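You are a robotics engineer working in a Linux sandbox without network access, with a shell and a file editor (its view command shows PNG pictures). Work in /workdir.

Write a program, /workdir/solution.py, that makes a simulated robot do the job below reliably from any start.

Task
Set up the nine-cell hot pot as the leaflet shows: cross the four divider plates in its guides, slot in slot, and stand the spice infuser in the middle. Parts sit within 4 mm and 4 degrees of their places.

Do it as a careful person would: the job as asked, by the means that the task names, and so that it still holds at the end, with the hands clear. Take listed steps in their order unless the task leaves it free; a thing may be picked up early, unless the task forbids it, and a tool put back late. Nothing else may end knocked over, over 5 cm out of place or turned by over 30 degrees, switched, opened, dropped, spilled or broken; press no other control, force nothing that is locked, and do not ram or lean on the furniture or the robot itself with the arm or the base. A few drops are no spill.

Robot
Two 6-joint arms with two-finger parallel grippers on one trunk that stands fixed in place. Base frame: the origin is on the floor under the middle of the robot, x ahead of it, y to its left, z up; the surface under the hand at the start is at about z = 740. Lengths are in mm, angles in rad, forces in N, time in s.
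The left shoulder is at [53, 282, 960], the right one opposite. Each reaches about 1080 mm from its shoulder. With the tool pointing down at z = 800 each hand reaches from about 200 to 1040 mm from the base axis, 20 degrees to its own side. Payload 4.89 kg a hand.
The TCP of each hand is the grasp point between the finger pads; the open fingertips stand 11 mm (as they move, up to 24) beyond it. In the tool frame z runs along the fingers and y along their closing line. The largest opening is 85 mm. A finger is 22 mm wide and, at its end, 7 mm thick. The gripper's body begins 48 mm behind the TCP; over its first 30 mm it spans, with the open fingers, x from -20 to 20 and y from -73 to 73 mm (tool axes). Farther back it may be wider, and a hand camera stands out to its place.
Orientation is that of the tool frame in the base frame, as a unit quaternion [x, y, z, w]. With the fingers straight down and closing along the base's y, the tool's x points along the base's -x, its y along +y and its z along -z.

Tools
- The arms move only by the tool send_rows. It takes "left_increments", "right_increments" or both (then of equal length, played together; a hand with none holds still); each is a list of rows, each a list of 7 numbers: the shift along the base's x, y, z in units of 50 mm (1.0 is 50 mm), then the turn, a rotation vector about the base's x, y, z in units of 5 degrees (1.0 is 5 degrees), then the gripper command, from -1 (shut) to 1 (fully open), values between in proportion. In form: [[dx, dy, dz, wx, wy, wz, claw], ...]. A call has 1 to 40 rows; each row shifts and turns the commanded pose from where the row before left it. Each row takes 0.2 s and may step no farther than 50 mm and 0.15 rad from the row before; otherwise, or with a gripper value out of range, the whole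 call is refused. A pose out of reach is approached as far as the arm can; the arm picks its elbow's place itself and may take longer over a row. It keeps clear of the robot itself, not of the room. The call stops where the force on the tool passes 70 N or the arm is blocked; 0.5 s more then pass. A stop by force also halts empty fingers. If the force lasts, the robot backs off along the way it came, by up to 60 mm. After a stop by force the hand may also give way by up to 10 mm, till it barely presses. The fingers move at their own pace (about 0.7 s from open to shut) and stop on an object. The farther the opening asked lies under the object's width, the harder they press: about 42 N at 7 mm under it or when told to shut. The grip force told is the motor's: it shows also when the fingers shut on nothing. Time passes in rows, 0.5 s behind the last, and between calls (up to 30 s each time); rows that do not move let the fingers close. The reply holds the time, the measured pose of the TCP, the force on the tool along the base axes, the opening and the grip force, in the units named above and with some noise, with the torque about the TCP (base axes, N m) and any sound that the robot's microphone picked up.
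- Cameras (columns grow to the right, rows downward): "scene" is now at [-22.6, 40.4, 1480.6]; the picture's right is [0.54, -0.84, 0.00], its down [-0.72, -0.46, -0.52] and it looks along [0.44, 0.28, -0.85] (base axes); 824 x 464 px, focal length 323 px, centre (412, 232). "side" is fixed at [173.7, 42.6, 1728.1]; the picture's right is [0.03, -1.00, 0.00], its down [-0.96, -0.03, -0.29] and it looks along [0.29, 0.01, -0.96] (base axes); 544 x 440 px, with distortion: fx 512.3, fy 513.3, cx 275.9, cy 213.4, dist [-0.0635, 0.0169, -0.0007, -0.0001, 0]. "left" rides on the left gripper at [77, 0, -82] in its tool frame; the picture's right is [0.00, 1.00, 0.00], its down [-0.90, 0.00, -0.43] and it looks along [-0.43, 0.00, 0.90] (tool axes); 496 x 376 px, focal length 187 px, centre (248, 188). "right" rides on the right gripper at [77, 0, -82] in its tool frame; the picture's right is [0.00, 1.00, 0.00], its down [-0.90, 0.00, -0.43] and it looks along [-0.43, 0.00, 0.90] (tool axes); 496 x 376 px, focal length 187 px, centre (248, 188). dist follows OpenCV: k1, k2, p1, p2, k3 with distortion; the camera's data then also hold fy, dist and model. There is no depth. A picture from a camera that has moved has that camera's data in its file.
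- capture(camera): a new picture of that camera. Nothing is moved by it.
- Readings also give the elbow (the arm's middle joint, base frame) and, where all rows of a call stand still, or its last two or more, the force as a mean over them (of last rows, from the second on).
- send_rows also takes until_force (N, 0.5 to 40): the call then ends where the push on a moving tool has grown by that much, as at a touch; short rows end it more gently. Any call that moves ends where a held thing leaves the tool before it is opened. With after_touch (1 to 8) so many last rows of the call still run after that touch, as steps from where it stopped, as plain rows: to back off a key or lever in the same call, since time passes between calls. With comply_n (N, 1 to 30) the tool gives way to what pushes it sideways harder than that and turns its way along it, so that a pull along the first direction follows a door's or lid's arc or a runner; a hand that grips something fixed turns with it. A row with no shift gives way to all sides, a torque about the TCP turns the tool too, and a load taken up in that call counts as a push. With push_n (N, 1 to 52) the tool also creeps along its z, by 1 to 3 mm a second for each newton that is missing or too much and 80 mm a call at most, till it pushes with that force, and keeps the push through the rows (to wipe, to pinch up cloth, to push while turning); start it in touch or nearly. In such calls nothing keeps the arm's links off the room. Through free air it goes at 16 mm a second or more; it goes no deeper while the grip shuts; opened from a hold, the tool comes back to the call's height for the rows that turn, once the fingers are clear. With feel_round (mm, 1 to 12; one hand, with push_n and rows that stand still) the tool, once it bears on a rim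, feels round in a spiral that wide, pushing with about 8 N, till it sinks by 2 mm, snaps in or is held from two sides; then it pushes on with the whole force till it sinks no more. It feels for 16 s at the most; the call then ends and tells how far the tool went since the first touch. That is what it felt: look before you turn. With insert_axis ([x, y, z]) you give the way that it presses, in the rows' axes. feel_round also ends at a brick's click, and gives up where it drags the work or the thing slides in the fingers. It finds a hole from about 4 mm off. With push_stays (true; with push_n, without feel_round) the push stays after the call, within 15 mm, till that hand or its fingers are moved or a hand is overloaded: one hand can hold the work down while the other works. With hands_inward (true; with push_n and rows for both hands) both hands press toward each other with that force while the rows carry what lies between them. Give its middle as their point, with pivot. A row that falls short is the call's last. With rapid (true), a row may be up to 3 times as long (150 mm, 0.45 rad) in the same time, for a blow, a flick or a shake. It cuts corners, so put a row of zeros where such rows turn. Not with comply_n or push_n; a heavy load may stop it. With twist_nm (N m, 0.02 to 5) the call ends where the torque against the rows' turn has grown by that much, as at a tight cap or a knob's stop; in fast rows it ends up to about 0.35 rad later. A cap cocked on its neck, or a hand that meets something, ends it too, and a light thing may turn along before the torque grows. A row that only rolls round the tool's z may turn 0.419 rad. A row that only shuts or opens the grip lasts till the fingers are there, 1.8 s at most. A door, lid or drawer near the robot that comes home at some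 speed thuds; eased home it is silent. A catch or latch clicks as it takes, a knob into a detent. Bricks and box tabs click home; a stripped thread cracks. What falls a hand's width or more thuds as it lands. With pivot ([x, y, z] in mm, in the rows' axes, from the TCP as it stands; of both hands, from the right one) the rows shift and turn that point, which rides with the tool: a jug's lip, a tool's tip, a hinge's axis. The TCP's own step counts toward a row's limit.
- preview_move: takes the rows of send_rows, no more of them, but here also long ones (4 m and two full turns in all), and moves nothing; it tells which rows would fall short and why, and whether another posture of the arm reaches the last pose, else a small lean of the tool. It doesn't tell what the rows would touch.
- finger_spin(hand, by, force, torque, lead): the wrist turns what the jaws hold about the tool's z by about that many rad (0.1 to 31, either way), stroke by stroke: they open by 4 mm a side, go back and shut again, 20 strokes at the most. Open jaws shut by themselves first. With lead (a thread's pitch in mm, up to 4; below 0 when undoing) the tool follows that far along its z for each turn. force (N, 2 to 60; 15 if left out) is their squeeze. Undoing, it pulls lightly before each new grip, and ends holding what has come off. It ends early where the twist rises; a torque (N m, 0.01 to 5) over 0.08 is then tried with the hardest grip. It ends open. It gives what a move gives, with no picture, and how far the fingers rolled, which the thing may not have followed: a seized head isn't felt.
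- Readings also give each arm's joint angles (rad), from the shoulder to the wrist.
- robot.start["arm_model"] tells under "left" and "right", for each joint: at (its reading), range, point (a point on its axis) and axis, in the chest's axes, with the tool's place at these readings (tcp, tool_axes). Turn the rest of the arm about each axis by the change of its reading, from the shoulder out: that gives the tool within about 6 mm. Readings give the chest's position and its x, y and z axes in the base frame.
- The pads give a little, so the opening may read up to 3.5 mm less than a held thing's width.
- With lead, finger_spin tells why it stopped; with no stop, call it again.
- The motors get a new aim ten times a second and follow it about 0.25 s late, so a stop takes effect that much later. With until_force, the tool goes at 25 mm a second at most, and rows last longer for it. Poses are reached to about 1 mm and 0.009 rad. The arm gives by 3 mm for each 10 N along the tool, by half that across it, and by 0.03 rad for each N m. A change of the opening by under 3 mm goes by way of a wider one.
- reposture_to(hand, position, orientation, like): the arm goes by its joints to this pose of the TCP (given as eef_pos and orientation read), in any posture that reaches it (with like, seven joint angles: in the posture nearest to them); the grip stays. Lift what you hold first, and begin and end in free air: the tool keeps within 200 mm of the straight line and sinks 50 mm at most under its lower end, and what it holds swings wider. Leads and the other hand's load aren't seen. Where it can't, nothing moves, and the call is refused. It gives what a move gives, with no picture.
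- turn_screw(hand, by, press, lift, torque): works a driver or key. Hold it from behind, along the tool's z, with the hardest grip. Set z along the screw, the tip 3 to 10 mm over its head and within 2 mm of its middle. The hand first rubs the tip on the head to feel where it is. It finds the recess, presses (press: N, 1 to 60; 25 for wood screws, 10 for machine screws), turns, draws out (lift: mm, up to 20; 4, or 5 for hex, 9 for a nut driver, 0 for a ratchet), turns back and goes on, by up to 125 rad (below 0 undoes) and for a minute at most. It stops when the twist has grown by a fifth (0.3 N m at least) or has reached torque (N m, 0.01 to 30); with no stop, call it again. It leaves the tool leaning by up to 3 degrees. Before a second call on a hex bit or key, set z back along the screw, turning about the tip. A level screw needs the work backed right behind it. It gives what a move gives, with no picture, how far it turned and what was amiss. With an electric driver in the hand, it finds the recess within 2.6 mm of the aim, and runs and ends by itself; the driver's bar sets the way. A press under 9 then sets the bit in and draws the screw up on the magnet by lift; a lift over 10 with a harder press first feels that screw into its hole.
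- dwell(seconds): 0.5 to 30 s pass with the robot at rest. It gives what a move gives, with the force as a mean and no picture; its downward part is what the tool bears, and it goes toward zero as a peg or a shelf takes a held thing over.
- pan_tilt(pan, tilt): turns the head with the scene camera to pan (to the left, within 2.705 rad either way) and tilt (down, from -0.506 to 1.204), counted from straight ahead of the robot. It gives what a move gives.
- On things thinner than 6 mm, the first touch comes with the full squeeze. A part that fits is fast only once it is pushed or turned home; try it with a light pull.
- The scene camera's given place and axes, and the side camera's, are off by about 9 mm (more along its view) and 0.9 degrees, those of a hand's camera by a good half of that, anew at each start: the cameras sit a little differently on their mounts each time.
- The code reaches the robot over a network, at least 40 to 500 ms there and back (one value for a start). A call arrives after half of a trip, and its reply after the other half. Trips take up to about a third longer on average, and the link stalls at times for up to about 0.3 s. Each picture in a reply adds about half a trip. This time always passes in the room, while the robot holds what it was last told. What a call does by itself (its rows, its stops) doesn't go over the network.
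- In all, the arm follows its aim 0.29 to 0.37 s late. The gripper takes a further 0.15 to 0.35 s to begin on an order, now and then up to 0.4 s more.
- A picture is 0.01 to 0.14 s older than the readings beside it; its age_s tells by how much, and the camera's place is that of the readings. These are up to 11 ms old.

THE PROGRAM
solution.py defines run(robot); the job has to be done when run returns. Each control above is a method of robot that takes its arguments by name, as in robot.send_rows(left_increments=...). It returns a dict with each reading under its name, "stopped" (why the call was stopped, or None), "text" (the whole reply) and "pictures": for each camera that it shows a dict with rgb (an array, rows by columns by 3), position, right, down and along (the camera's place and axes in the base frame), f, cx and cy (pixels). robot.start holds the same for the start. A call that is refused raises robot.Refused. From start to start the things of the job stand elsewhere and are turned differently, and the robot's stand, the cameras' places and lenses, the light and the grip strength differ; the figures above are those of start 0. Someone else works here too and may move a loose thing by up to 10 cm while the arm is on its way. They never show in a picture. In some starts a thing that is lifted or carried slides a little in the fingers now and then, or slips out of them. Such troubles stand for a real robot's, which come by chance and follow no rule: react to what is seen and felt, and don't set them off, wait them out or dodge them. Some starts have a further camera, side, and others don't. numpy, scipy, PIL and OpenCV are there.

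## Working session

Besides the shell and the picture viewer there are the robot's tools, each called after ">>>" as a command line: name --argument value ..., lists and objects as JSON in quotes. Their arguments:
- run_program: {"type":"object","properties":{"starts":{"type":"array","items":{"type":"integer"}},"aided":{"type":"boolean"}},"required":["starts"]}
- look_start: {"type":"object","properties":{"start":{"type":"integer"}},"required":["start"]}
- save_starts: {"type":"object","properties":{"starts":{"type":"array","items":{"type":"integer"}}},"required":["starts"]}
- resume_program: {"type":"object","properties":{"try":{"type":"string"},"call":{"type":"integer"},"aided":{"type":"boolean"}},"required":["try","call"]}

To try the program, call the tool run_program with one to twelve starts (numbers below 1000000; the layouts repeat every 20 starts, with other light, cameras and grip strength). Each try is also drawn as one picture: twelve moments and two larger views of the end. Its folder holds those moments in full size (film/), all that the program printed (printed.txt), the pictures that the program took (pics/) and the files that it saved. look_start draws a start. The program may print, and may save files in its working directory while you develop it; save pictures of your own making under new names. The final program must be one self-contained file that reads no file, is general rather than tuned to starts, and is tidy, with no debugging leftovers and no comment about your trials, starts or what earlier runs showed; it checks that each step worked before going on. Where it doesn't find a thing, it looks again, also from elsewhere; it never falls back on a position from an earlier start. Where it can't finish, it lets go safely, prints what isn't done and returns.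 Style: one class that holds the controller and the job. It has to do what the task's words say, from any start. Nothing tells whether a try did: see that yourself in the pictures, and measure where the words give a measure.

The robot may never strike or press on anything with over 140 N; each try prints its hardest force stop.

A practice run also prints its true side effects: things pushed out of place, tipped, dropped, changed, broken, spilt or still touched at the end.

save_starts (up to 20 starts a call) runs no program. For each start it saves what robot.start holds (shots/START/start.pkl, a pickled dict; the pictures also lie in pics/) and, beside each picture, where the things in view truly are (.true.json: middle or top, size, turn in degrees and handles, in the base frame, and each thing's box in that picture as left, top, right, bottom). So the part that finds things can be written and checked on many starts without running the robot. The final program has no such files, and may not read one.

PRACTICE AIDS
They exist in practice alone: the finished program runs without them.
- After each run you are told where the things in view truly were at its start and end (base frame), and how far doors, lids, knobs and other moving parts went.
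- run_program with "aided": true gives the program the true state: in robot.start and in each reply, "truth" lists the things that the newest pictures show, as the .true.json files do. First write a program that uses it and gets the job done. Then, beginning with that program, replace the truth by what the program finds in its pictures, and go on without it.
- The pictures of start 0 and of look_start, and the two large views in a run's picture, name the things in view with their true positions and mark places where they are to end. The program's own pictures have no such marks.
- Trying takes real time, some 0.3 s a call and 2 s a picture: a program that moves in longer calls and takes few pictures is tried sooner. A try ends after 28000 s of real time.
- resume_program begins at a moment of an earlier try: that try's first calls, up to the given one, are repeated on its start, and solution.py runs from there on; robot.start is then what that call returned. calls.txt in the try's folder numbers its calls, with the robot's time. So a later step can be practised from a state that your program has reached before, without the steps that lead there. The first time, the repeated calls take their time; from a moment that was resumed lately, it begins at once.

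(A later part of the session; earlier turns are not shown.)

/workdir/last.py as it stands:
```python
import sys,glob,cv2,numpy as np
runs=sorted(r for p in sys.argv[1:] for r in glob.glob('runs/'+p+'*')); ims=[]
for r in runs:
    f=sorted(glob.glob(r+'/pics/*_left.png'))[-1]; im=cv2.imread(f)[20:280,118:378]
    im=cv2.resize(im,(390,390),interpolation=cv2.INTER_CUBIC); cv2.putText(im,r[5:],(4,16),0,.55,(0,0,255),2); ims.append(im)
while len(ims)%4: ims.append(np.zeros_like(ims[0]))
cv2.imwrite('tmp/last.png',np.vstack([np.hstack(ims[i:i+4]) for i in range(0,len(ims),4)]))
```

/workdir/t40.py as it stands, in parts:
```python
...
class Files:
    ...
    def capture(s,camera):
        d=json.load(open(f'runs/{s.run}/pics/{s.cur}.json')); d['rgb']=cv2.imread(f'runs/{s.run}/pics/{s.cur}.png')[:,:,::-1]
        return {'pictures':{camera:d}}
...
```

>>> run_program --starts '[69,70,71,72,73,74,75,76,77,78,79,80]' --aided false

```text
start 69: the program ran to its end; ended at 491 s after 344 calls; force stops 0; side effects: none; picture: runs/051_start69/film.png
truly, at the start (base frame, mm): square pot middle [416.0, 170.0, 785.0], turned -90.0 degrees; divider plate middle [391.0, -69.0, 792.0], turned 3.0 degrees; divider plate middle [393.0, -105.0, 792.0], turned 3.0 degrees; divider plate middle [395.0, -141.0, 792.0], turned 3.0 degrees; divider plate middle [397.0, -177.0, 792.0], turned 3.0 degrees; spice infuser middle [517.0, 367.0, 792.0], turned 126.0 degrees; leaflet middle [733.0, 199.0, 873.0], turned -82.0 degrees; plate holder middle [394.0, -121.0, 758.0], turned -87.0 degrees; test key middle [442.0, -490.0, 811.0], slid to -0.0 (shut 0.0, open 3.0)
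truly, at the end (base frame, mm): square pot middle [416.0, 170.0, 785.0], turned -90.0 degrees; divider plate middle [417.0, 210.0, 784.0], turned 0.0 degrees; divider plate middle [416.0, 130.0, 784.0], turned 0.0 degrees; divider plate middle [376.0, 170.0, 784.0], turned 90.0 degrees; divider plate middle [456.0, 169.0, 784.0], turned 90.0 degrees; spice infuser middle [415.0, 170.0, 796.0], turned 126.0 degrees; test key middle [442.0, -490.0, 811.0], slid to -0.0 (shut 0.0, open 3.0); leaflet middle [785.0, -520.0, 873.0], turned -90.0 degrees; plate holder middle [394.0, -121.0, 758.0], turned -87.0 degrees; blue lane button middle [471.0, -644.0, 764.0], turned -90.0 degrees
truly, parts that move: test key slides from 0 (shut) to 3 (open) mm: -0 at the start, -0 to -0 on the way, -0 at the end
The hot pot is set up.

start 70: the program ran to its end; ended at 504 s after 338 calls; force stops 0; side effects: none; picture: runs/051_start70/film.png
truly, at the start (base frame, mm): square pot middle [402.0, 160.0, 785.0], turned -86.0 degrees; divider plate middle [391.0, -45.0, 792.0], turned -9.0 degrees; divider plate middle [386.0, -80.0, 792.0], turned -9.0 degrees; divider plate middle [380.0, -116.0, 792.0], turned -9.0 degrees; divider plate middle [375.0, -151.0, 792.0], turned -9.0 degrees; spice infuser middle [346.0, 383.0, 792.0], turned -77.0 degrees; leaflet middle [744.0, 192.0, 873.0], turned -94.0 degrees; test key middle [442.0, -490.0, 811.0], slid to -0.0 (shut 0.0, open 3.0); plate holder middle [383.0, -97.0, 758.0], turned -99.0 degrees
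truly, at the end (base frame, mm): square pot middle [402.0, 160.0, 785.0], turned -86.0 degrees; divider plate middle [400.0, 200.0, 784.0], turned 4.0 degrees; divider plate middle [405.0, 120.0, 784.0], turned 4.0 degrees; divider plate middle [363.0, 157.0, 784.0], turned 94.0 degrees; divider plate middle [443.0, 162.0, 784.0], turned 94.0 degrees; spice infuser middle [401.0, 160.0, 796.0], turned -77.0 degrees; test key middle [442.0, -490.0, 811.0], slid to -0.0 (shut 0.0, open 3.0); leaflet middle [785.0, -520.0, 873.0], turned -90.0 degrees; blue lane button middle [471.0, -644.0, 764.0], turned -90.0 degrees
truly, parts that move: test key slides from 0 (shut) to 3 (open) mm: -0 at the start, -0 to -0 on the way, -0 at the end
The hot pot is set up.

start 71: the program ran to its end; ended at 570 s after 347 calls; force stops 0; side effects: none; picture: runs/051_start71/film.png
truly, at the start (base frame, mm): square pot middle [403.0, 174.0, 785.0], turned 91.0 degrees; divider plate middle [524.0, -100.0, 792.0], turned -19.0 degrees; divider plate middle [512.0, -134.0, 792.0], turned -19.0 degrees; divider plate middle [501.0, -168.0, 792.0], turned -19.0 degrees; divider plate middle [489.0, -203.0, 792.0], turned -19.0 degrees; spice infuser middle [377.0, 367.0, 792.0], turned 80.0 degrees; plate holder middle [507.0, -150.0, 758.0], turned -109.0 degrees; leaflet middle [778.0, 153.0, 873.0], turned -89.0 degrees; test key middle [492.0, -540.0, 811.0], slid to -0.0 (shut 0.0, open 3.0)
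truly, at the end (base frame, mm): 
truly, parts that move: test key slides from 0 (shut) to 3 (open) mm: -0 at the start, -0 to -0 on the way, -0 at the end
The hot pot is set up.

start 72: the program ran to its end; ended at 521 s after 354 calls; force stops 0; side effects: none; picture: runs/051_start72/film.png
truly, at the start (base frame, mm): square pot middle [445.0, 174.0, 785.0], turned -90.0 degrees; divider plate middle [381.0, -25.0, 792.0], turned -4.0 degrees; divider plate middle [378.0, -61.0, 792.0], turned -4.0 degrees; divider plate middle [376.0, -97.0, 792.0], turned -4.0 degrees; divider plate middle [374.0, -133.0, 792.0], turned -4.0 degrees; spice infuser middle [334.0, 384.0, 792.0], turned -80.0 degrees; leaflet middle [710.0, 164.0, 873.0], turned -92.0 degrees; plate holder middle [377.0, -78.0, 758.0], turned -94.0 degrees
truly, at the end (base frame, mm): square pot middle [445.0, 173.0, 785.0], turned -90.0 degrees; divider plate middle [445.0, 213.0, 784.0], turned 0.0 degrees; divider plate middle [444.0, 133.0, 784.0], turned 0.0 degrees; divider plate middle [405.0, 172.0, 784.0], turned 90.0 degrees; divider plate middle [484.0, 173.0, 784.0], turned 90.0 degrees; spice infuser middle [444.0, 173.0, 796.0], turned -80.0 degrees; test key middle [442.0, -490.0, 811.0], slid to -0.0 (shut 0.0, open 3.0); leaflet middle [785.0, -520.0, 873.0], turned -90.0 degrees; blue lane button middle [471.0, -644.0, 764.0], turned -90.0 degrees
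truly, parts that move: test key slides from 0 (shut) to 3 (open) mm: -0 at the start, -0 to -0 on the way, -0 at the end
The hot pot is set up.

start 73: the program ran to its end; ended at 641 s after 377 calls; force stops 0; side effects: none; picture: runs/051_start73/film.png
truly, at the start (base frame, mm): square pot middle [438.0, 258.0, 785.0], turned -90.0 degrees; divider plate middle [476.0, 51.0, 792.0], turned -4.0 degrees; divider plate middle [473.0, 15.0, 792.0], turned -4.0 degrees; divider plate middle [470.0, -21.0, 792.0], turned -4.0 degrees; divider plate middle [467.0, -57.0, 792.0], turned -4.0 degrees; spice infuser middle [380.0, 476.0, 792.0], turned 166.0 degrees; leaflet middle [731.0, 124.0, 873.0], turned -83.0 degrees; plate holder middle [472.0, -2.0, 758.0], turned -94.0 degrees; test key middle [492.0, -390.0, 811.0], slid to -0.0 (shut 0.0, open 3.0); leaflet middle [835.0, -420.0, 873.0], turned -90.0 degrees
truly, at the end (base frame, mm): 
truly, parts that move: test key slides from 0 (shut) to 3 (open) mm: -0 at the start, -0 to -0 on the way, -0 at the end
The hot pot is set up.

start 74: the program ran to its end; ended at 605 s after 377 calls; force stops 0; side effects: none; picture: runs/051_start74/film.png
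truly, at the start (base frame, mm): square pot middle [382.0, 243.0, 785.0], turned -95.0 degrees; divider plate middle [347.0, 0.0, 792.0], turned -16.0 degrees; divider plate middle [337.0, -35.0, 792.0], turned -16.0 degrees; divider plate middle [327.0, -69.0, 792.0], turned -16.0 degrees; divider plate middle [318.0, -104.0, 792.0], turned -16.0 degrees; spice infuser middle [476.0, 446.0, 792.0], turned 97.0 degrees; leaflet middle [679.0, 159.0, 873.0], turned -95.0 degrees; plate holder middle [333.0, -51.0, 758.0], turned -106.0 degrees
truly, at the end (base frame, mm): 
truly, parts that move: test key slides from 0 (shut) to 3 (open) mm: -0 at the start, -0 to -0 on the way, -0 at the end
The hot pot is set up.

start 75: the program ran to its end; ended at 503 s after 327 calls; force stops 0; side effects: none; picture: runs/051_start75/film.png
truly, at the start (base frame, mm): square pot middle [387.0, 189.0, 785.0], turned 172.0 degrees; divider plate middle [477.0, -43.0, 792.0], turned 3.0 degrees; divider plate middle [478.0, -79.0, 792.0], turned 3.0 degrees; divider plate middle [480.0, -115.0, 792.0], turned 3.0 degrees; divider plate middle [482.0, -151.0, 792.0], turned 3.0 degrees; spice infuser middle [384.0, 403.0, 792.0], turned -71.0 degrees; leaflet middle [726.0, 157.0, 873.0], turned -92.0 degrees; plate holder middle [479.0, -96.0, 758.0], turned -87.0 degrees; test key middle [442.0, -490.0, 811.0], slid to -0.0 (shut 0.0, open 3.0); leaflet middle [785.0, -520.0, 873.0], turned -90.0 degrees
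truly, at the end (base frame, mm): 
truly, parts that move: test key slides from 0 (shut) to 3 (open) mm: -0 at the start, -0 to -0 on the way, -0 at the end
The hot pot is set up.

start 76: the program ran to its end; ended at 552 s after 362 calls; force stops 0; side effects: none; picture: runs/051_start76/film.png
truly, at the start (base frame, mm): square pot middle [447.0, 175.0, 785.0], turned -84.0 degrees; divider plate middle [483.0, -71.0, 792.0], turned -7.0 degrees; divider plate middle [479.0, -107.0, 792.0], turned -7.0 degrees; divider plate middle [475.0, -143.0, 792.0], turned -7.0 degrees; divider plate middle [471.0, -179.0, 792.0], turned -7.0 degrees; spice infuser middle [419.0, 387.0, 792.0], turned 61.0 degrees; leaflet middle [762.0, 122.0, 873.0], turned -94.0 degrees; plate holder middle [477.0, -124.0, 758.0], turned -97.0 degrees; test key middle [492.0, -490.0, 811.0], slid to -0.0 (shut 0.0, open 3.0); leaflet middle [835.0, -520.0, 873.0], turned -90.0 degrees
truly, at the end (base frame, mm): square pot middle [447.0, 175.0, 785.0], turned -84.0 degrees; divider plate middle [443.0, 215.0, 784.0], turned 6.0 degrees; divider plate middle [451.0, 135.0, 784.0], turned 6.0 degrees; divider plate middle [408.0, 171.0, 784.0], turned 96.0 degrees; divider plate middle [487.0, 179.0, 784.0], turned 96.0 degrees; spice infuser middle [446.0, 175.0, 796.0], turned 61.0 degrees; test key middle [492.0, -490.0, 811.0], slid to -0.0 (shut 0.0, open 3.0); plate holder middle [477.0, -124.0, 758.0], turned -97.0 degrees; blue lane button middle [521.0, -644.0, 764.0], turned -90.0 degrees; leaflet middle [835.0, -520.0, 873.0], turned -90.0 degrees
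truly, parts that move: test key slides from 0 (shut) to 3 (open) mm: -0 at the start, -0 to -0 on the way, -0 at the end
The hot pot is set up.

start 77: the program ran to its end; ended at 573 s after 344 calls; force stops 0; side effects: none; picture: runs/051_start77/film.png
truly, at the start (base frame, mm): square pot middle [415.0, 163.0, 785.0], turned -94.0 degrees; divider plate middle [346.0, -47.0, 792.0], turned 16.0 degrees; divider plate middle [356.0, -81.0, 792.0], turned 16.0 degrees; divider plate middle [366.0, -116.0, 792.0], turned 16.0 degrees; divider plate middle [376.0, -150.0, 792.0], turned 16.0 degrees; spice infuser middle [438.0, 369.0, 792.0], turned -161.0 degrees; leaflet middle [785.0, -520.0, 873.0], turned -90.0 degrees; leaflet middle [695.0, 64.0, 873.0], turned -86.0 degrees; test key middle [442.0, -490.0, 811.0], slid to -0.0 (shut 0.0, open 3.0)
truly, at the end (base frame, mm): 
truly, parts that move: test key slides from 0 (shut) to 3 (open) mm: -0 at the start, -0 to -0 on the way, -0 at the end
The hot pot is set up.

start 78: the program ran to its end; ended at 499 s after 362 calls; force stops 0; side effects: none; picture: runs/051_start78/film.png
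truly, at the start (base frame, mm): square pot middle [516.0, 70.0, 785.0], turned -90.0 degrees; divider plate middle [459.0, -146.0, 792.0], turned 20.0 degrees; divider plate middle [471.0, -180.0, 792.0], turned 20.0 degrees; divider plate middle [483.0, -214.0, 792.0], turned 20.0 degrees; divider plate middle [495.0, -248.0, 792.0], turned 20.0 degrees; spice infuser middle [514.0, 281.0, 792.0], turned 138.0 degrees; plate holder middle [476.0, -196.0, 758.0], turned -70.0 degrees; test key middle [542.0, -590.0, 811.0], slid to -0.0 (shut 0.0, open 3.0); leaflet middle [808.0, 27.0, 873.0], turned -82.0 degrees
truly, at the end (base frame, mm): square pot middle [516.0, 70.0, 785.0], turned -90.0 degrees; divider plate middle [516.0, 110.0, 784.0], turned 0.0 degrees; divider plate middle [517.0, 30.0, 784.0], turned 0.0 degrees; divider plate middle [476.0, 70.0, 784.0], turned 90.0 degrees; divider plate middle [556.0, 69.0, 784.0], turned 90.0 degrees; spice infuser middle [515.0, 70.0, 796.0], turned 136.0 degrees; test key middle [542.0, -590.0, 811.0], slid to -0.0 (shut 0.0, open 3.0); plate holder middle [476.0, -195.0, 758.0], turned -70.0 degrees
truly, parts that move: test key slides from 0 (shut) to 3 (open) mm: -0 at the start, -0 to -0 on the way, -0 at the end
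The hot pot is set up.

start 79: the program ran to its end; ended at 522 s after 337 calls; force stops 0; side effects: none; picture: runs/051_start79/film.png
truly, at the start (base frame, mm): square pot middle [374.0, 155.0, 785.0], turned -89.0 degrees; divider plate middle [466.0, -55.0, 792.0], turned -17.0 degrees; divider plate middle [456.0, -90.0, 792.0], turned -17.0 degrees; divider plate middle [445.0, -124.0, 792.0], turned -17.0 degrees; divider plate middle [435.0, -159.0, 792.0], turned -17.0 degrees; spice infuser middle [366.0, 368.0, 792.0], turned -57.0 degrees; leaflet middle [724.0, 163.0, 873.0], turned -87.0 degrees; plate holder middle [451.0, -106.0, 758.0], turned -107.0 degrees; test key middle [442.0, -490.0, 811.0], slid to -0.0 (shut 0.0, open 3.0); leaflet middle [785.0, -520.0, 873.0], turned -90.0 degrees
truly, at the end (base frame, mm): 
truly, parts that move: test key slides from 0 (shut) to 3 (open) mm: -0 at the start, -0 to -0 on the way, -0 at the end
The hot pot is set up.

start 80: the program ran to its end; ended at 532 s after 351 calls; force stops 0; side effects: none; picture: runs/051_start80/film.png
truly, at the start (base frame, mm): square pot middle [419.0, 160.0, 785.0], turned -91.0 degrees; divider plate middle [422.0, -37.0, 792.0], turned -4.0 degrees; divider plate middle [419.0, -73.0, 792.0], turned -4.0 degrees; divider plate middle [417.0, -109.0, 792.0], turned -4.0 degrees; divider plate middle [414.0, -144.0, 792.0], turned -4.0 degrees; spice infuser middle [375.0, 374.0, 792.0], turned -178.0 degrees; leaflet middle [785.0, -520.0, 873.0], turned -90.0 degrees; leaflet middle [729.0, 117.0, 873.0], turned -76.0 degrees; test key middle [442.0, -490.0, 811.0], slid to -0.0 (shut 0.0, open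 3.0); plate holder middle [418.0, -89.0, 758.0], turned -94.0 degrees
truly, at the end (base frame, mm): square pot middle [420.0, 160.0, 785.0], turned -91.0 degrees; divider plate middle [420.0, 199.0, 784.0], turned -1.0 degrees; divider plate middle [419.0, 119.0, 784.0], turned -1.0 degrees; divider plate middle [380.0, 160.0, 784.0], turned 89.0 degrees; divider plate middle [459.0, 159.0, 784.0], turned 89.0 degrees; spice infuser middle [419.0, 159.0, 796.0], turned -178.0 degrees; test key middle [442.0, -490.0, 811.0], slid to -0.0 (shut 0.0, open 3.0); leaflet middle [785.0, -520.0, 873.0], turned -90.0 degrees; plate holder middle [418.0, -90.0, 758.0], turned -94.0 degrees; blue lane button middle [471.0, -644.0, 764.0], turned -90.0 degrees
truly, parts that move: test key slides from 0 (shut) to 3 (open) mm: -0 at the start, -0 to -0 on the way, -0 at the end
The hot pot is set up.
```

```bash
cd /workdir && python last.py 051 && python t44.py 051 2>&1 | grep -v Warn; for k in 71 73 74 75 77 79; do echo -n "$k: "; tail -1 runs/051_start$k/calls.txt; done
```

```text
69 srrrrrlllllrlrrrrlrlrrrrlrlrrrrlrlrrrrlrlslllrlr 
   seen [516.8 367.6] 0.89 | end: infuser [-1.   0.1] plates y,z,pitch,yaw max [1.  3.  0.4 0.2]
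70 srrrrrlllllrlrrrrlrlrrrrlrlrrrrlrlrrrrlrlslllrlr 
   seen [346.1 383.2] 1.0 | end: infuser [-0.4  0.4] plates y,z,pitch,yaw max [1.  2.6 0.7 0.2]
71 srrrrrlllllrlrrrrlrlrrrrlrlrrrrlrlrrrrlrlslllrlr 
   seen [377.2 368.1] 0.99 | end: infuser [-0.6  1.1] plates y,z,pitch,yaw max [0.8 2.3 0.7 0.1]
72 srrrrrlllllrlrrrrlrlrrrrlrlrrrrlrlrrrrlrlslllrlr 
   seen [333.8 384.3] 0.95 | end: infuser [0.5 0.1] plates y,z,pitch,yaw max [1.5 2.1 0.4 0.1]
73 srrrrrlllllrlrrrrlrlrrrrlrlrrrrlrlrrrrlrlslllrlrllr 
   seen [379.6 475.7] 1.03 | end: infuser [-0.1  1.1] plates y,z,pitch,yaw max [0.4 2.2 0.2 0.1]
74 srrrrrlllllrlrrrrlrlrrrrlrlrrrrlrlrrrrlrlslllrslllrlr 
   seen [475.9 447. ] 0.26 [519.9 422. ] 0.94 | end: infuser [1.1 1.4] plates y,z,pitch,yaw max [0.8 2.6 0.4 0.2]
75 srrrrrlllllrlrrrrlrlrrrrlrlrrrrlrlrrrrlrlslllrlr 
   seen [385.2 403.3] 0.98 | end: infuser [ 0.3 -0.3] plates y,z,pitch,yaw max [1.  2.8 0.7 0.3]
76 srrrrrlllllrlrrrrlrlrrrrlrlrrrrlrlrrrrlrrrrlrlslllrlr 
   seen [418.6 387. ] 1.01 | end: infuser [-0.5 -0.3] plates y,z,pitch,yaw max [0.6 3.7 0.4 0.1]
77 srrrrrlllllrlrrrrlrlrrrrlrlrrrrlrlrrrrlrlslllrlr 
   seen [438.7 368.1] 0.97 | end: infuser [-0.1 -1.4] plates y,z,pitch,yaw max [0.7 3.4 0.7 0.1]
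78 srrrrrlllllrlrrrrlrlrrrrlrlrrrrlrlrrrrlrlslllrslllrlr 
   seen [514.1 282.1] 0.28 [583.4 279. ] 0.89 | end: infuser [-1.5 -0.6] plates y,z,pitch,yaw max [0.9 3.3 0.3 0.1]
79 srrrrrlllllrlrrrrlrlrrrrlrlrrrrlrlrrrrlrlslllrlr 
   seen [365.3 369.4] 1.0 | end: infuser [0.  1.2] plates y,z,pitch,yaw max [0.4 3.2 0.7 0.1]
80 srrrrrlllllrlrrrrlrlrrrrlrlrrrrlrlrrrrlrlslllrlr 
   seen [374.5 375.1] 0.99 | end: infuser [-0.5 -0.3] plates y,z,pitch,yaw max [1.1 2.8 0.3 0.2]
71: 347 569.8 s send_rows
73: 377 641.0 s send_rows
74: 377 605.1 s send_rows
75: 327 502.9 s send_rows
77: 344 572.4 s send_rows
79: 337 521.4 s send_rows
```

View /workdir/tmp/last.png

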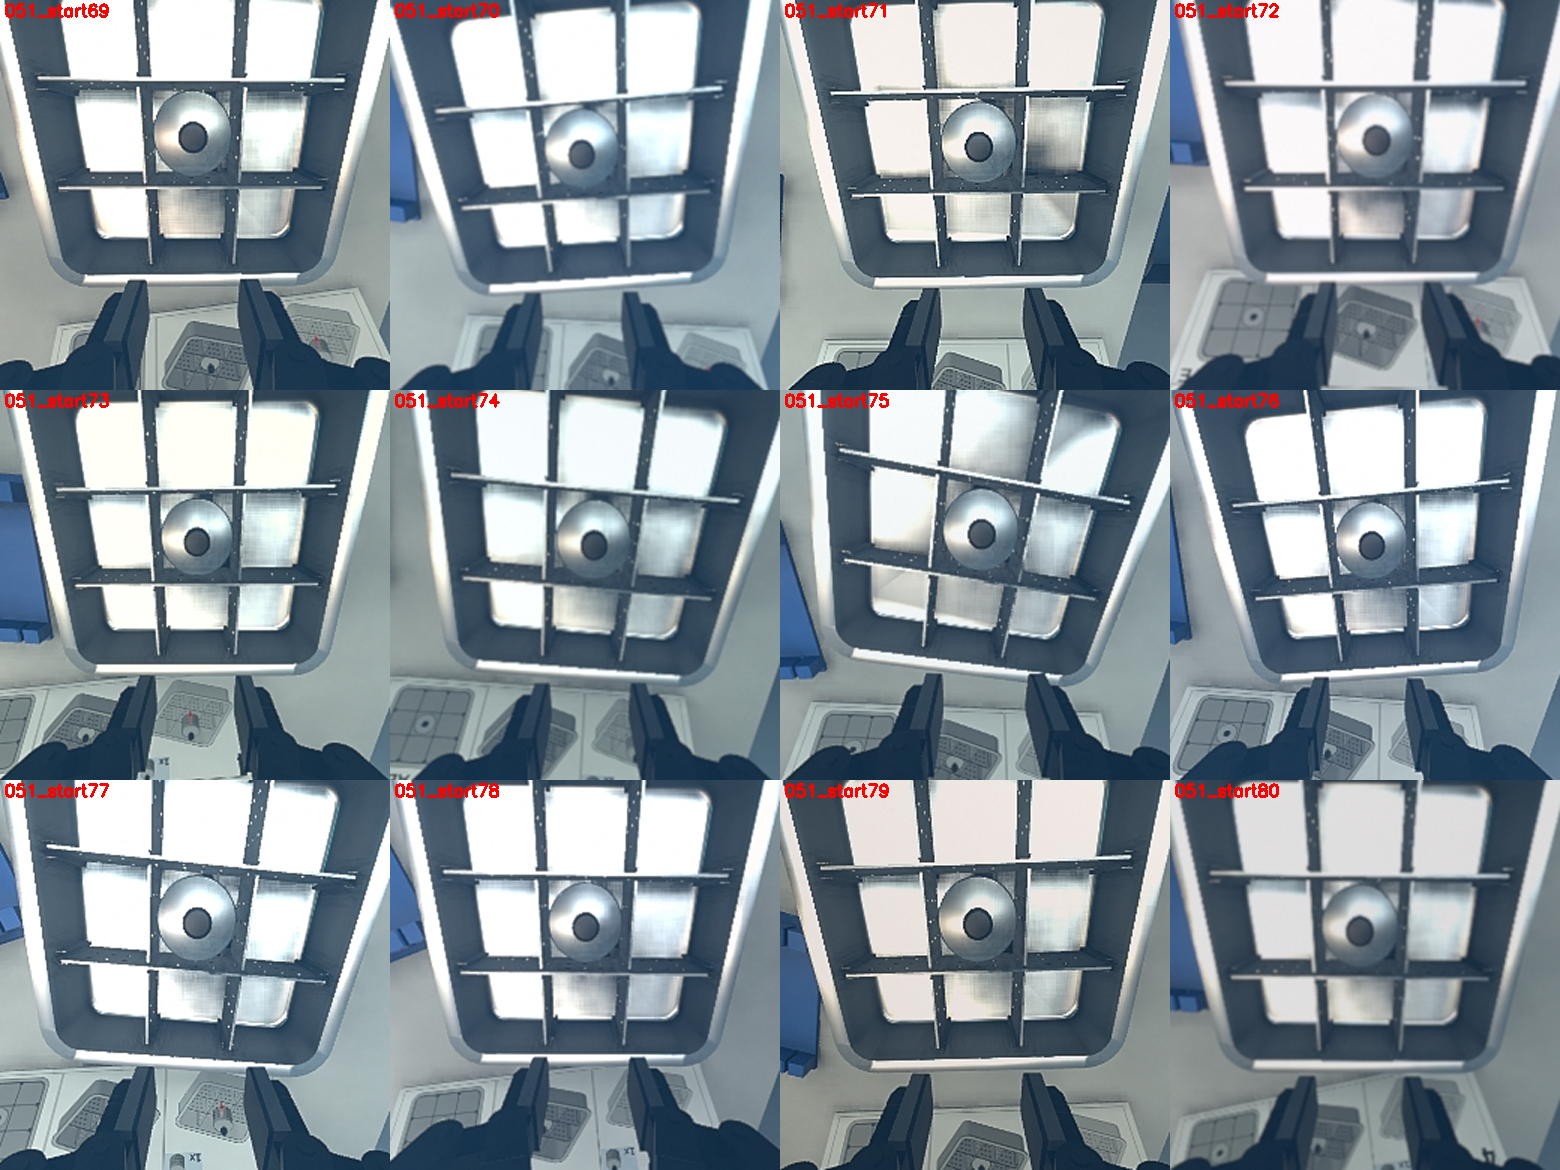

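```bash
cd /workdir && cmp solution.py tmp/final_051.py && cat > solution.py <<'E'
def run(robot):
    print('stopped:', robot.start.get('stopped'), 'gap', robot.start.get('right_finger_gap'), 'right at', robot.start.get('right_eef_pos'))
    robot.pan_tilt(pan=.2, tilt=1.0)
    T = robot.capture(camera='scene')['truth']
    T = T['things'] if isinstance(T, dict) else T
    print([(t['name'][:3], t['centre'], t['yaw'], t['tilt']) for t in T if t['name'] in ('square pot', 'divider plate', 'spice infuser')])
E
grep -n "capture" runs/051_start76/calls.txt | sed -n 33,42p | tr '\n' ';'; echo; awk '$1>=222 && $1<=262' runs/051_start76/calls.txt | tr '\n' ';'
```

```text
223:223 310.2 s capture;224:224 310.4 s capture;226:226 315.2 s capture;228:228 319.9 s capture;230:230 329.9 s capture;250:250 367.7 s capture;251:251 367.9 s capture;253:253 371.5 s capture;255:255 376.2 s capture;257:257 389.0 s capture;
222 310.1 s send_rows;223 310.2 s capture;224 310.4 s capture;225 315.1 s send_rows;226 315.2 s capture;227 319.8 s send_rows;228 319.9 s capture;229 329.7 s send_rows;230 329.9 s capture;231 331.3 s send_rows;232 333.8 s send_rows;233 335.0 s send_rows;234 336.5 s send_rows;235 337.6 s send_rows;236 339.9 s send_rows;237 340.7 s send_rows;238 341.8 s send_rows;239 343.3 s send_rows;240 344.4 s send_rows;241 346.5 s send_rows;242 347.6 s send_rows;243 349.7 s send_rows;244 352.1 s send_rows;245 353.2 s send_rows;246 354.1 s send_rows;247 358.6 s send_rows;248 363.5 s send_rows;249 367.6 s send_rows;250 367.7 s capture;251 367.9 s capture;252 371.4 s send_rows;253 371.5 s capture;254 376.1 s send_rows;255 376.2 s capture;256 388.7 s send_rows;257 389.0 s capture;258 390.4 s send_rows;259 392.9 s send_rows;260 394.0 s send_rows;261 395.1 s send_rows;262 396.4 s send_rows;
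```

>>> resume_program --try "051_start71" --call 347 --aided true

```text
start 71: the program ran to its end; ended at 572 s after 2 calls; force stops 0; side effects: none; picture: runs/052_start71/film.png
truly, at the start (base frame, mm): square pot middle [403.0, 174.0, 785.0], turned 91.0 degrees; divider plate middle [524.0, -100.0, 792.0], turned -19.0 degrees; divider plate middle [512.0, -134.0, 792.0], turned -19.0 degrees; divider plate middle [501.0, -168.0, 792.0], turned -19.0 degrees; divider plate middle [489.0, -203.0, 792.0], turned -19.0 degrees; spice infuser middle [377.0, 367.0, 792.0], turned 80.0 degrees; plate holder middle [507.0, -150.0, 758.0], turned -109.0 degrees; leaflet middle [778.0, 153.0, 873.0], turned -89.0 degrees; test key middle [492.0, -540.0, 811.0], slid to -0.0 (shut 0.0, open 3.0)
truly, at the end (base frame, mm): 
truly, parts that move: test key slides from 0 (shut) to 3 (open) mm: -0 at the start, -0 to -0 on the way, -0 at the end
stopped: None gap 9.9 right at [521.7, -351.6, 1098.5]
[]
```

>>> resume_program --try "051_start73" --call 377 --aided true

```text
start 73: the program ran to its end; ended at 643 s after 2 calls; force stops 0; side effects: none; picture: runs/053_start73/film.png
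truly, at the start (base frame, mm): square pot middle [438.0, 258.0, 785.0], turned -90.0 degrees; divider plate middle [476.0, 51.0, 792.0], turned -4.0 degrees; divider plate middle [473.0, 15.0, 792.0], turned -4.0 degrees; divider plate middle [470.0, -21.0, 792.0], turned -4.0 degrees; divider plate middle [467.0, -57.0, 792.0], turned -4.0 degrees; spice infuser middle [380.0, 476.0, 792.0], turned 166.0 degrees; leaflet middle [731.0, 124.0, 873.0], turned -83.0 degrees; plate holder middle [472.0, -2.0, 758.0], turned -94.0 degrees; test key middle [492.0, -390.0, 811.0], slid to -0.0 (shut 0.0, open 3.0); leaflet middle [835.0, -420.0, 873.0], turned -90.0 degrees
truly, at the end (base frame, mm): 
truly, parts that move: test key slides from 0 (shut) to 3 (open) mm: -0 at the start, -0 to -0 on the way, -0 at the end
stopped: None gap 9.9 right at [519.0, -350.4, 1101.3]
[]
```

>>> resume_program --try "051_start74" --call 377 --aided true

```text
start 74: the program ran to its end; ended at 607 s after 2 calls; force stops 0; side effects: none; picture: runs/054_start74/film.png
truly, at the start (base frame, mm): square pot middle [382.0, 243.0, 785.0], turned -95.0 degrees; divider plate middle [347.0, 0.0, 792.0], turned -16.0 degrees; divider plate middle [337.0, -35.0, 792.0], turned -16.0 degrees; divider plate middle [327.0, -69.0, 792.0], turned -16.0 degrees; divider plate middle [318.0, -104.0, 792.0], turned -16.0 degrees; spice infuser middle [476.0, 446.0, 792.0], turned 97.0 degrees; leaflet middle [679.0, 159.0, 873.0], turned -95.0 degrees; plate holder middle [333.0, -51.0, 758.0], turned -106.0 degrees
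truly, at the end (base frame, mm): 
truly, parts that move: test key slides from 0 (shut) to 3 (open) mm: -0 at the start, -0 to -0 on the way, -0 at the end
stopped: None gap 10.1 right at [521.1, -352.9, 1099.8]
[]
```

>>> resume_program --try "051_start75" --call 327 --aided true

```text
start 75: the program ran to its end; ended at 505 s after 2 calls; force stops 0; side effects: none; picture: runs/055_start75/film.png
truly, at the start (base frame, mm): square pot middle [387.0, 189.0, 785.0], turned 172.0 degrees; divider plate middle [477.0, -43.0, 792.0], turned 3.0 degrees; divider plate middle [478.0, -79.0, 792.0], turned 3.0 degrees; divider plate middle [480.0, -115.0, 792.0], turned 3.0 degrees; divider plate middle [482.0, -151.0, 792.0], turned 3.0 degrees; spice infuser middle [384.0, 403.0, 792.0], turned -71.0 degrees; leaflet middle [726.0, 157.0, 873.0], turned -92.0 degrees; plate holder middle [479.0, -96.0, 758.0], turned -87.0 degrees; test key middle [442.0, -490.0, 811.0], slid to -0.0 (shut 0.0, open 3.0); leaflet middle [785.0, -520.0, 873.0], turned -90.0 degrees
truly, at the end (base frame, mm): 
truly, parts that move: test key slides from 0 (shut) to 3 (open) mm: -0 at the start, -0 to -0 on the way, -0 at the end
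stopped: None gap 10.1 right at [521.7, -349.8, 1099.9]
[]
```

>>> resume_program --try "051_start77" --call 344 --aided true

```text
start 77: the program ran to its end; ended at 574 s after 2 calls; force stops 0; side effects: none; picture: runs/056_start77/film.png
truly, at the start (base frame, mm): square pot middle [415.0, 163.0, 785.0], turned -94.0 degrees; divider plate middle [346.0, -47.0, 792.0], turned 16.0 degrees; divider plate middle [356.0, -81.0, 792.0], turned 16.0 degrees; divider plate middle [366.0, -116.0, 792.0], turned 16.0 degrees; divider plate middle [376.0, -150.0, 792.0], turned 16.0 degrees; spice infuser middle [438.0, 369.0, 792.0], turned -161.0 degrees; leaflet middle [785.0, -520.0, 873.0], turned -90.0 degrees; leaflet middle [695.0, 64.0, 873.0], turned -86.0 degrees; test key middle [442.0, -490.0, 811.0], slid to -0.0 (shut 0.0, open 3.0)
truly, at the end (base frame, mm): 
truly, parts that move: test key slides from 0 (shut) to 3 (open) mm: -0 at the start, -0 to -0 on the way, -0 at the end
stopped: None gap 10.2 right at [520.6, -348.4, 1100.1]
[]
```

>>> resume_program --try "051_start79" --call 337 --aided true

```text
start 79: the program ran to its end; ended at 523 s after 2 calls; force stops 0; side effects: none; picture: runs/057_start79/film.png
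truly, at the start (base frame, mm): square pot middle [374.0, 155.0, 785.0], turned -89.0 degrees; divider plate middle [466.0, -55.0, 792.0], turned -17.0 degrees; divider plate middle [456.0, -90.0, 792.0], turned -17.0 degrees; divider plate middle [445.0, -124.0, 792.0], turned -17.0 degrees; divider plate middle [435.0, -159.0, 792.0], turned -17.0 degrees; spice infuser middle [366.0, 368.0, 792.0], turned -57.0 degrees; leaflet middle [724.0, 163.0, 873.0], turned -87.0 degrees; plate holder middle [451.0, -106.0, 758.0], turned -107.0 degrees; test key middle [442.0, -490.0, 811.0], slid to -0.0 (shut 0.0, open 3.0); leaflet middle [785.0, -520.0, 873.0], turned -90.0 degrees
truly, at the end (base frame, mm): 
truly, parts that move: test key slides from 0 (shut) to 3 (open) mm: -0 at the start, -0 to -0 on the way, -0 at the end
stopped: None gap 9.7 right at [521.6, -349.5, 1097.5]
[]
```

```bash
cd /workdir && cp solution.py tmp/peek.py && cp tmp/final_051.py solution.py
```

```text
(no output)
```

```bash
cd /workdir && sed -e "s/^    print(k,seq.*/    print(k,'blank' if k in (71,73,74,75,77,79) else 'truth',' z',np.array(pl)[:,2],' sideways',np.array(pl)[:,1],' infuser',inf)/" t44.py > t45.py && python t45.py 051 2>&1 | grep -v Warn; cp tmp/peek.py solution.py
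```

```text
69 truth  z [ 3.   0.4 -0.8 -0.1]  sideways [-1.  -0.3  0.1  0.2]  infuser [-1.   0.1]
70 truth  z [ 2.6  0.1 -0.1 -0. ]  sideways [-1.   0.1 -0.4 -0.4]  infuser [-0.4  0.4]
71 blank  z [ 2.3  1.4 -0.2  0.1]  sideways [-0.8 -0.3  0.2  0.3]  infuser [-0.6  1.1]
72 truth  z [ 2.1  0.6 -0.6 -0.1]  sideways [-0.8  0.3 -1.5  0.1]  infuser [0.5 0.1]
73 blank  z [ 2.2  1.3 -0.3 -0.1]  sideways [-0.2  0.3 -0.2  0.4]  infuser [-0.1  1.1]
74 blank  z [2.6 1.5 0.2 0.7]  sideways [-0.6  0.3 -0.8 -0.1]  infuser [1.1 1.4]
75 blank  z [ 2.8  0.8 -0.8  0.2]  sideways [-1.  -0.  -0.2 -0.2]  infuser [ 0.3 -0.3]
76 truth  z [ 3.7 -0.  -0.1 -0.1]  sideways [-0.6  0.  -0.6 -0.3]  infuser [-0.5 -0.3]
77 blank  z [ 3.4  0.2 -0.7 -0.2]  sideways [-0.2  0.4  0.7  0.1]  infuser [-0.1 -1.4]
78 truth  z [ 3.3  1.6  0.3 -0.3]  sideways [-0.9 -0.1 -0.3 -0.3]  infuser [-1.5 -0.6]
79 blank  z [3.2 0.8 0.1 0. ]  sideways [-0.4  0.2  0.4  0.4]  infuser [0.  1.2]
80 truth  z [ 2.8  1.2 -0.7 -0.4]  sideways [-1.1  0.3 -0.8  0.4]  infuser [-0.5 -0.3]
```

>>> resume_program --try "051_start76" --call 237 --aided true

```text
start 76: the program ran to its end; ended at 342 s after 2 calls; force stops 0; side effects: none; picture: runs/058_start76/film.png
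truly, at the start (base frame, mm): square pot middle [447.0, 175.0, 785.0], turned -84.0 degrees; divider plate middle [483.0, -71.0, 792.0], turned -7.0 degrees; divider plate middle [479.0, -107.0, 792.0], turned -7.0 degrees; divider plate middle [475.0, -143.0, 792.0], turned -7.0 degrees; divider plate middle [471.0, -179.0, 792.0], turned -7.0 degrees; spice infuser middle [419.0, 387.0, 792.0], turned 61.0 degrees; leaflet middle [762.0, 122.0, 873.0], turned -94.0 degrees; plate holder middle [477.0, -124.0, 758.0], turned -97.0 degrees; test key middle [492.0, -490.0, 811.0], slid to -0.0 (shut 0.0, open 3.0); leaflet middle [835.0, -520.0, 873.0], turned -90.0 degrees
truly, at the end (base frame, mm): square pot middle [447.0, 175.0, 785.0], turned -84.0 degrees; divider plate middle [443.0, 215.0, 784.0], turned 6.0 degrees; divider plate middle [451.0, 135.0, 784.0], turned 6.0 degrees; divider plate middle [408.0, 171.0, 784.0], turned 96.0 degrees; divider plate middle [476.0, -178.0, 792.0], turned -7.0 degrees; spice infuser middle [419.0, 387.0, 792.0], turned 61.0 degrees; plate holder middle [477.0, -124.0, 758.0], turned -97.0 degrees; test key middle [492.0, -490.0, 811.0], slid to -0.0 (shut 0.0, open 3.0); leaflet middle [762.0, 122.0, 873.0], turned -94.0 degrees
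truly, parts that move: test key slides from 0 (shut) to 3 (open) mm: -0 at the start, -0 to -0 on the way, -0 at the end
stopped: stopped in row 1 (right hand): the held thing left the tool; the commanded pose is now the measured one gap 0.3 right at [472.0, -178.2, 856.1]
[('squ', [447.0, 175.0, 785.0], -84.0, 0), ('div', [443.0, 215.0, 784.0], 6.0, 0), ('div', [451.0, 135.0, 784.0], 6.0, 0), ('div', [408.0, 171.0, 784.0], 96.0, 180), ('div', [476.0, -178.0, 792.0], -7.0, 180), ('spi', [419.0, 387.0, 792.0], 61.0, 0)]
```

```bash
cd /workdir && cp tmp/final_051.py solution.py && cmp solution.py runs/051_start80/solution.py && echo "solution.py is the file of the last batch"
```

```text
solution.py is the file of the last batch
```

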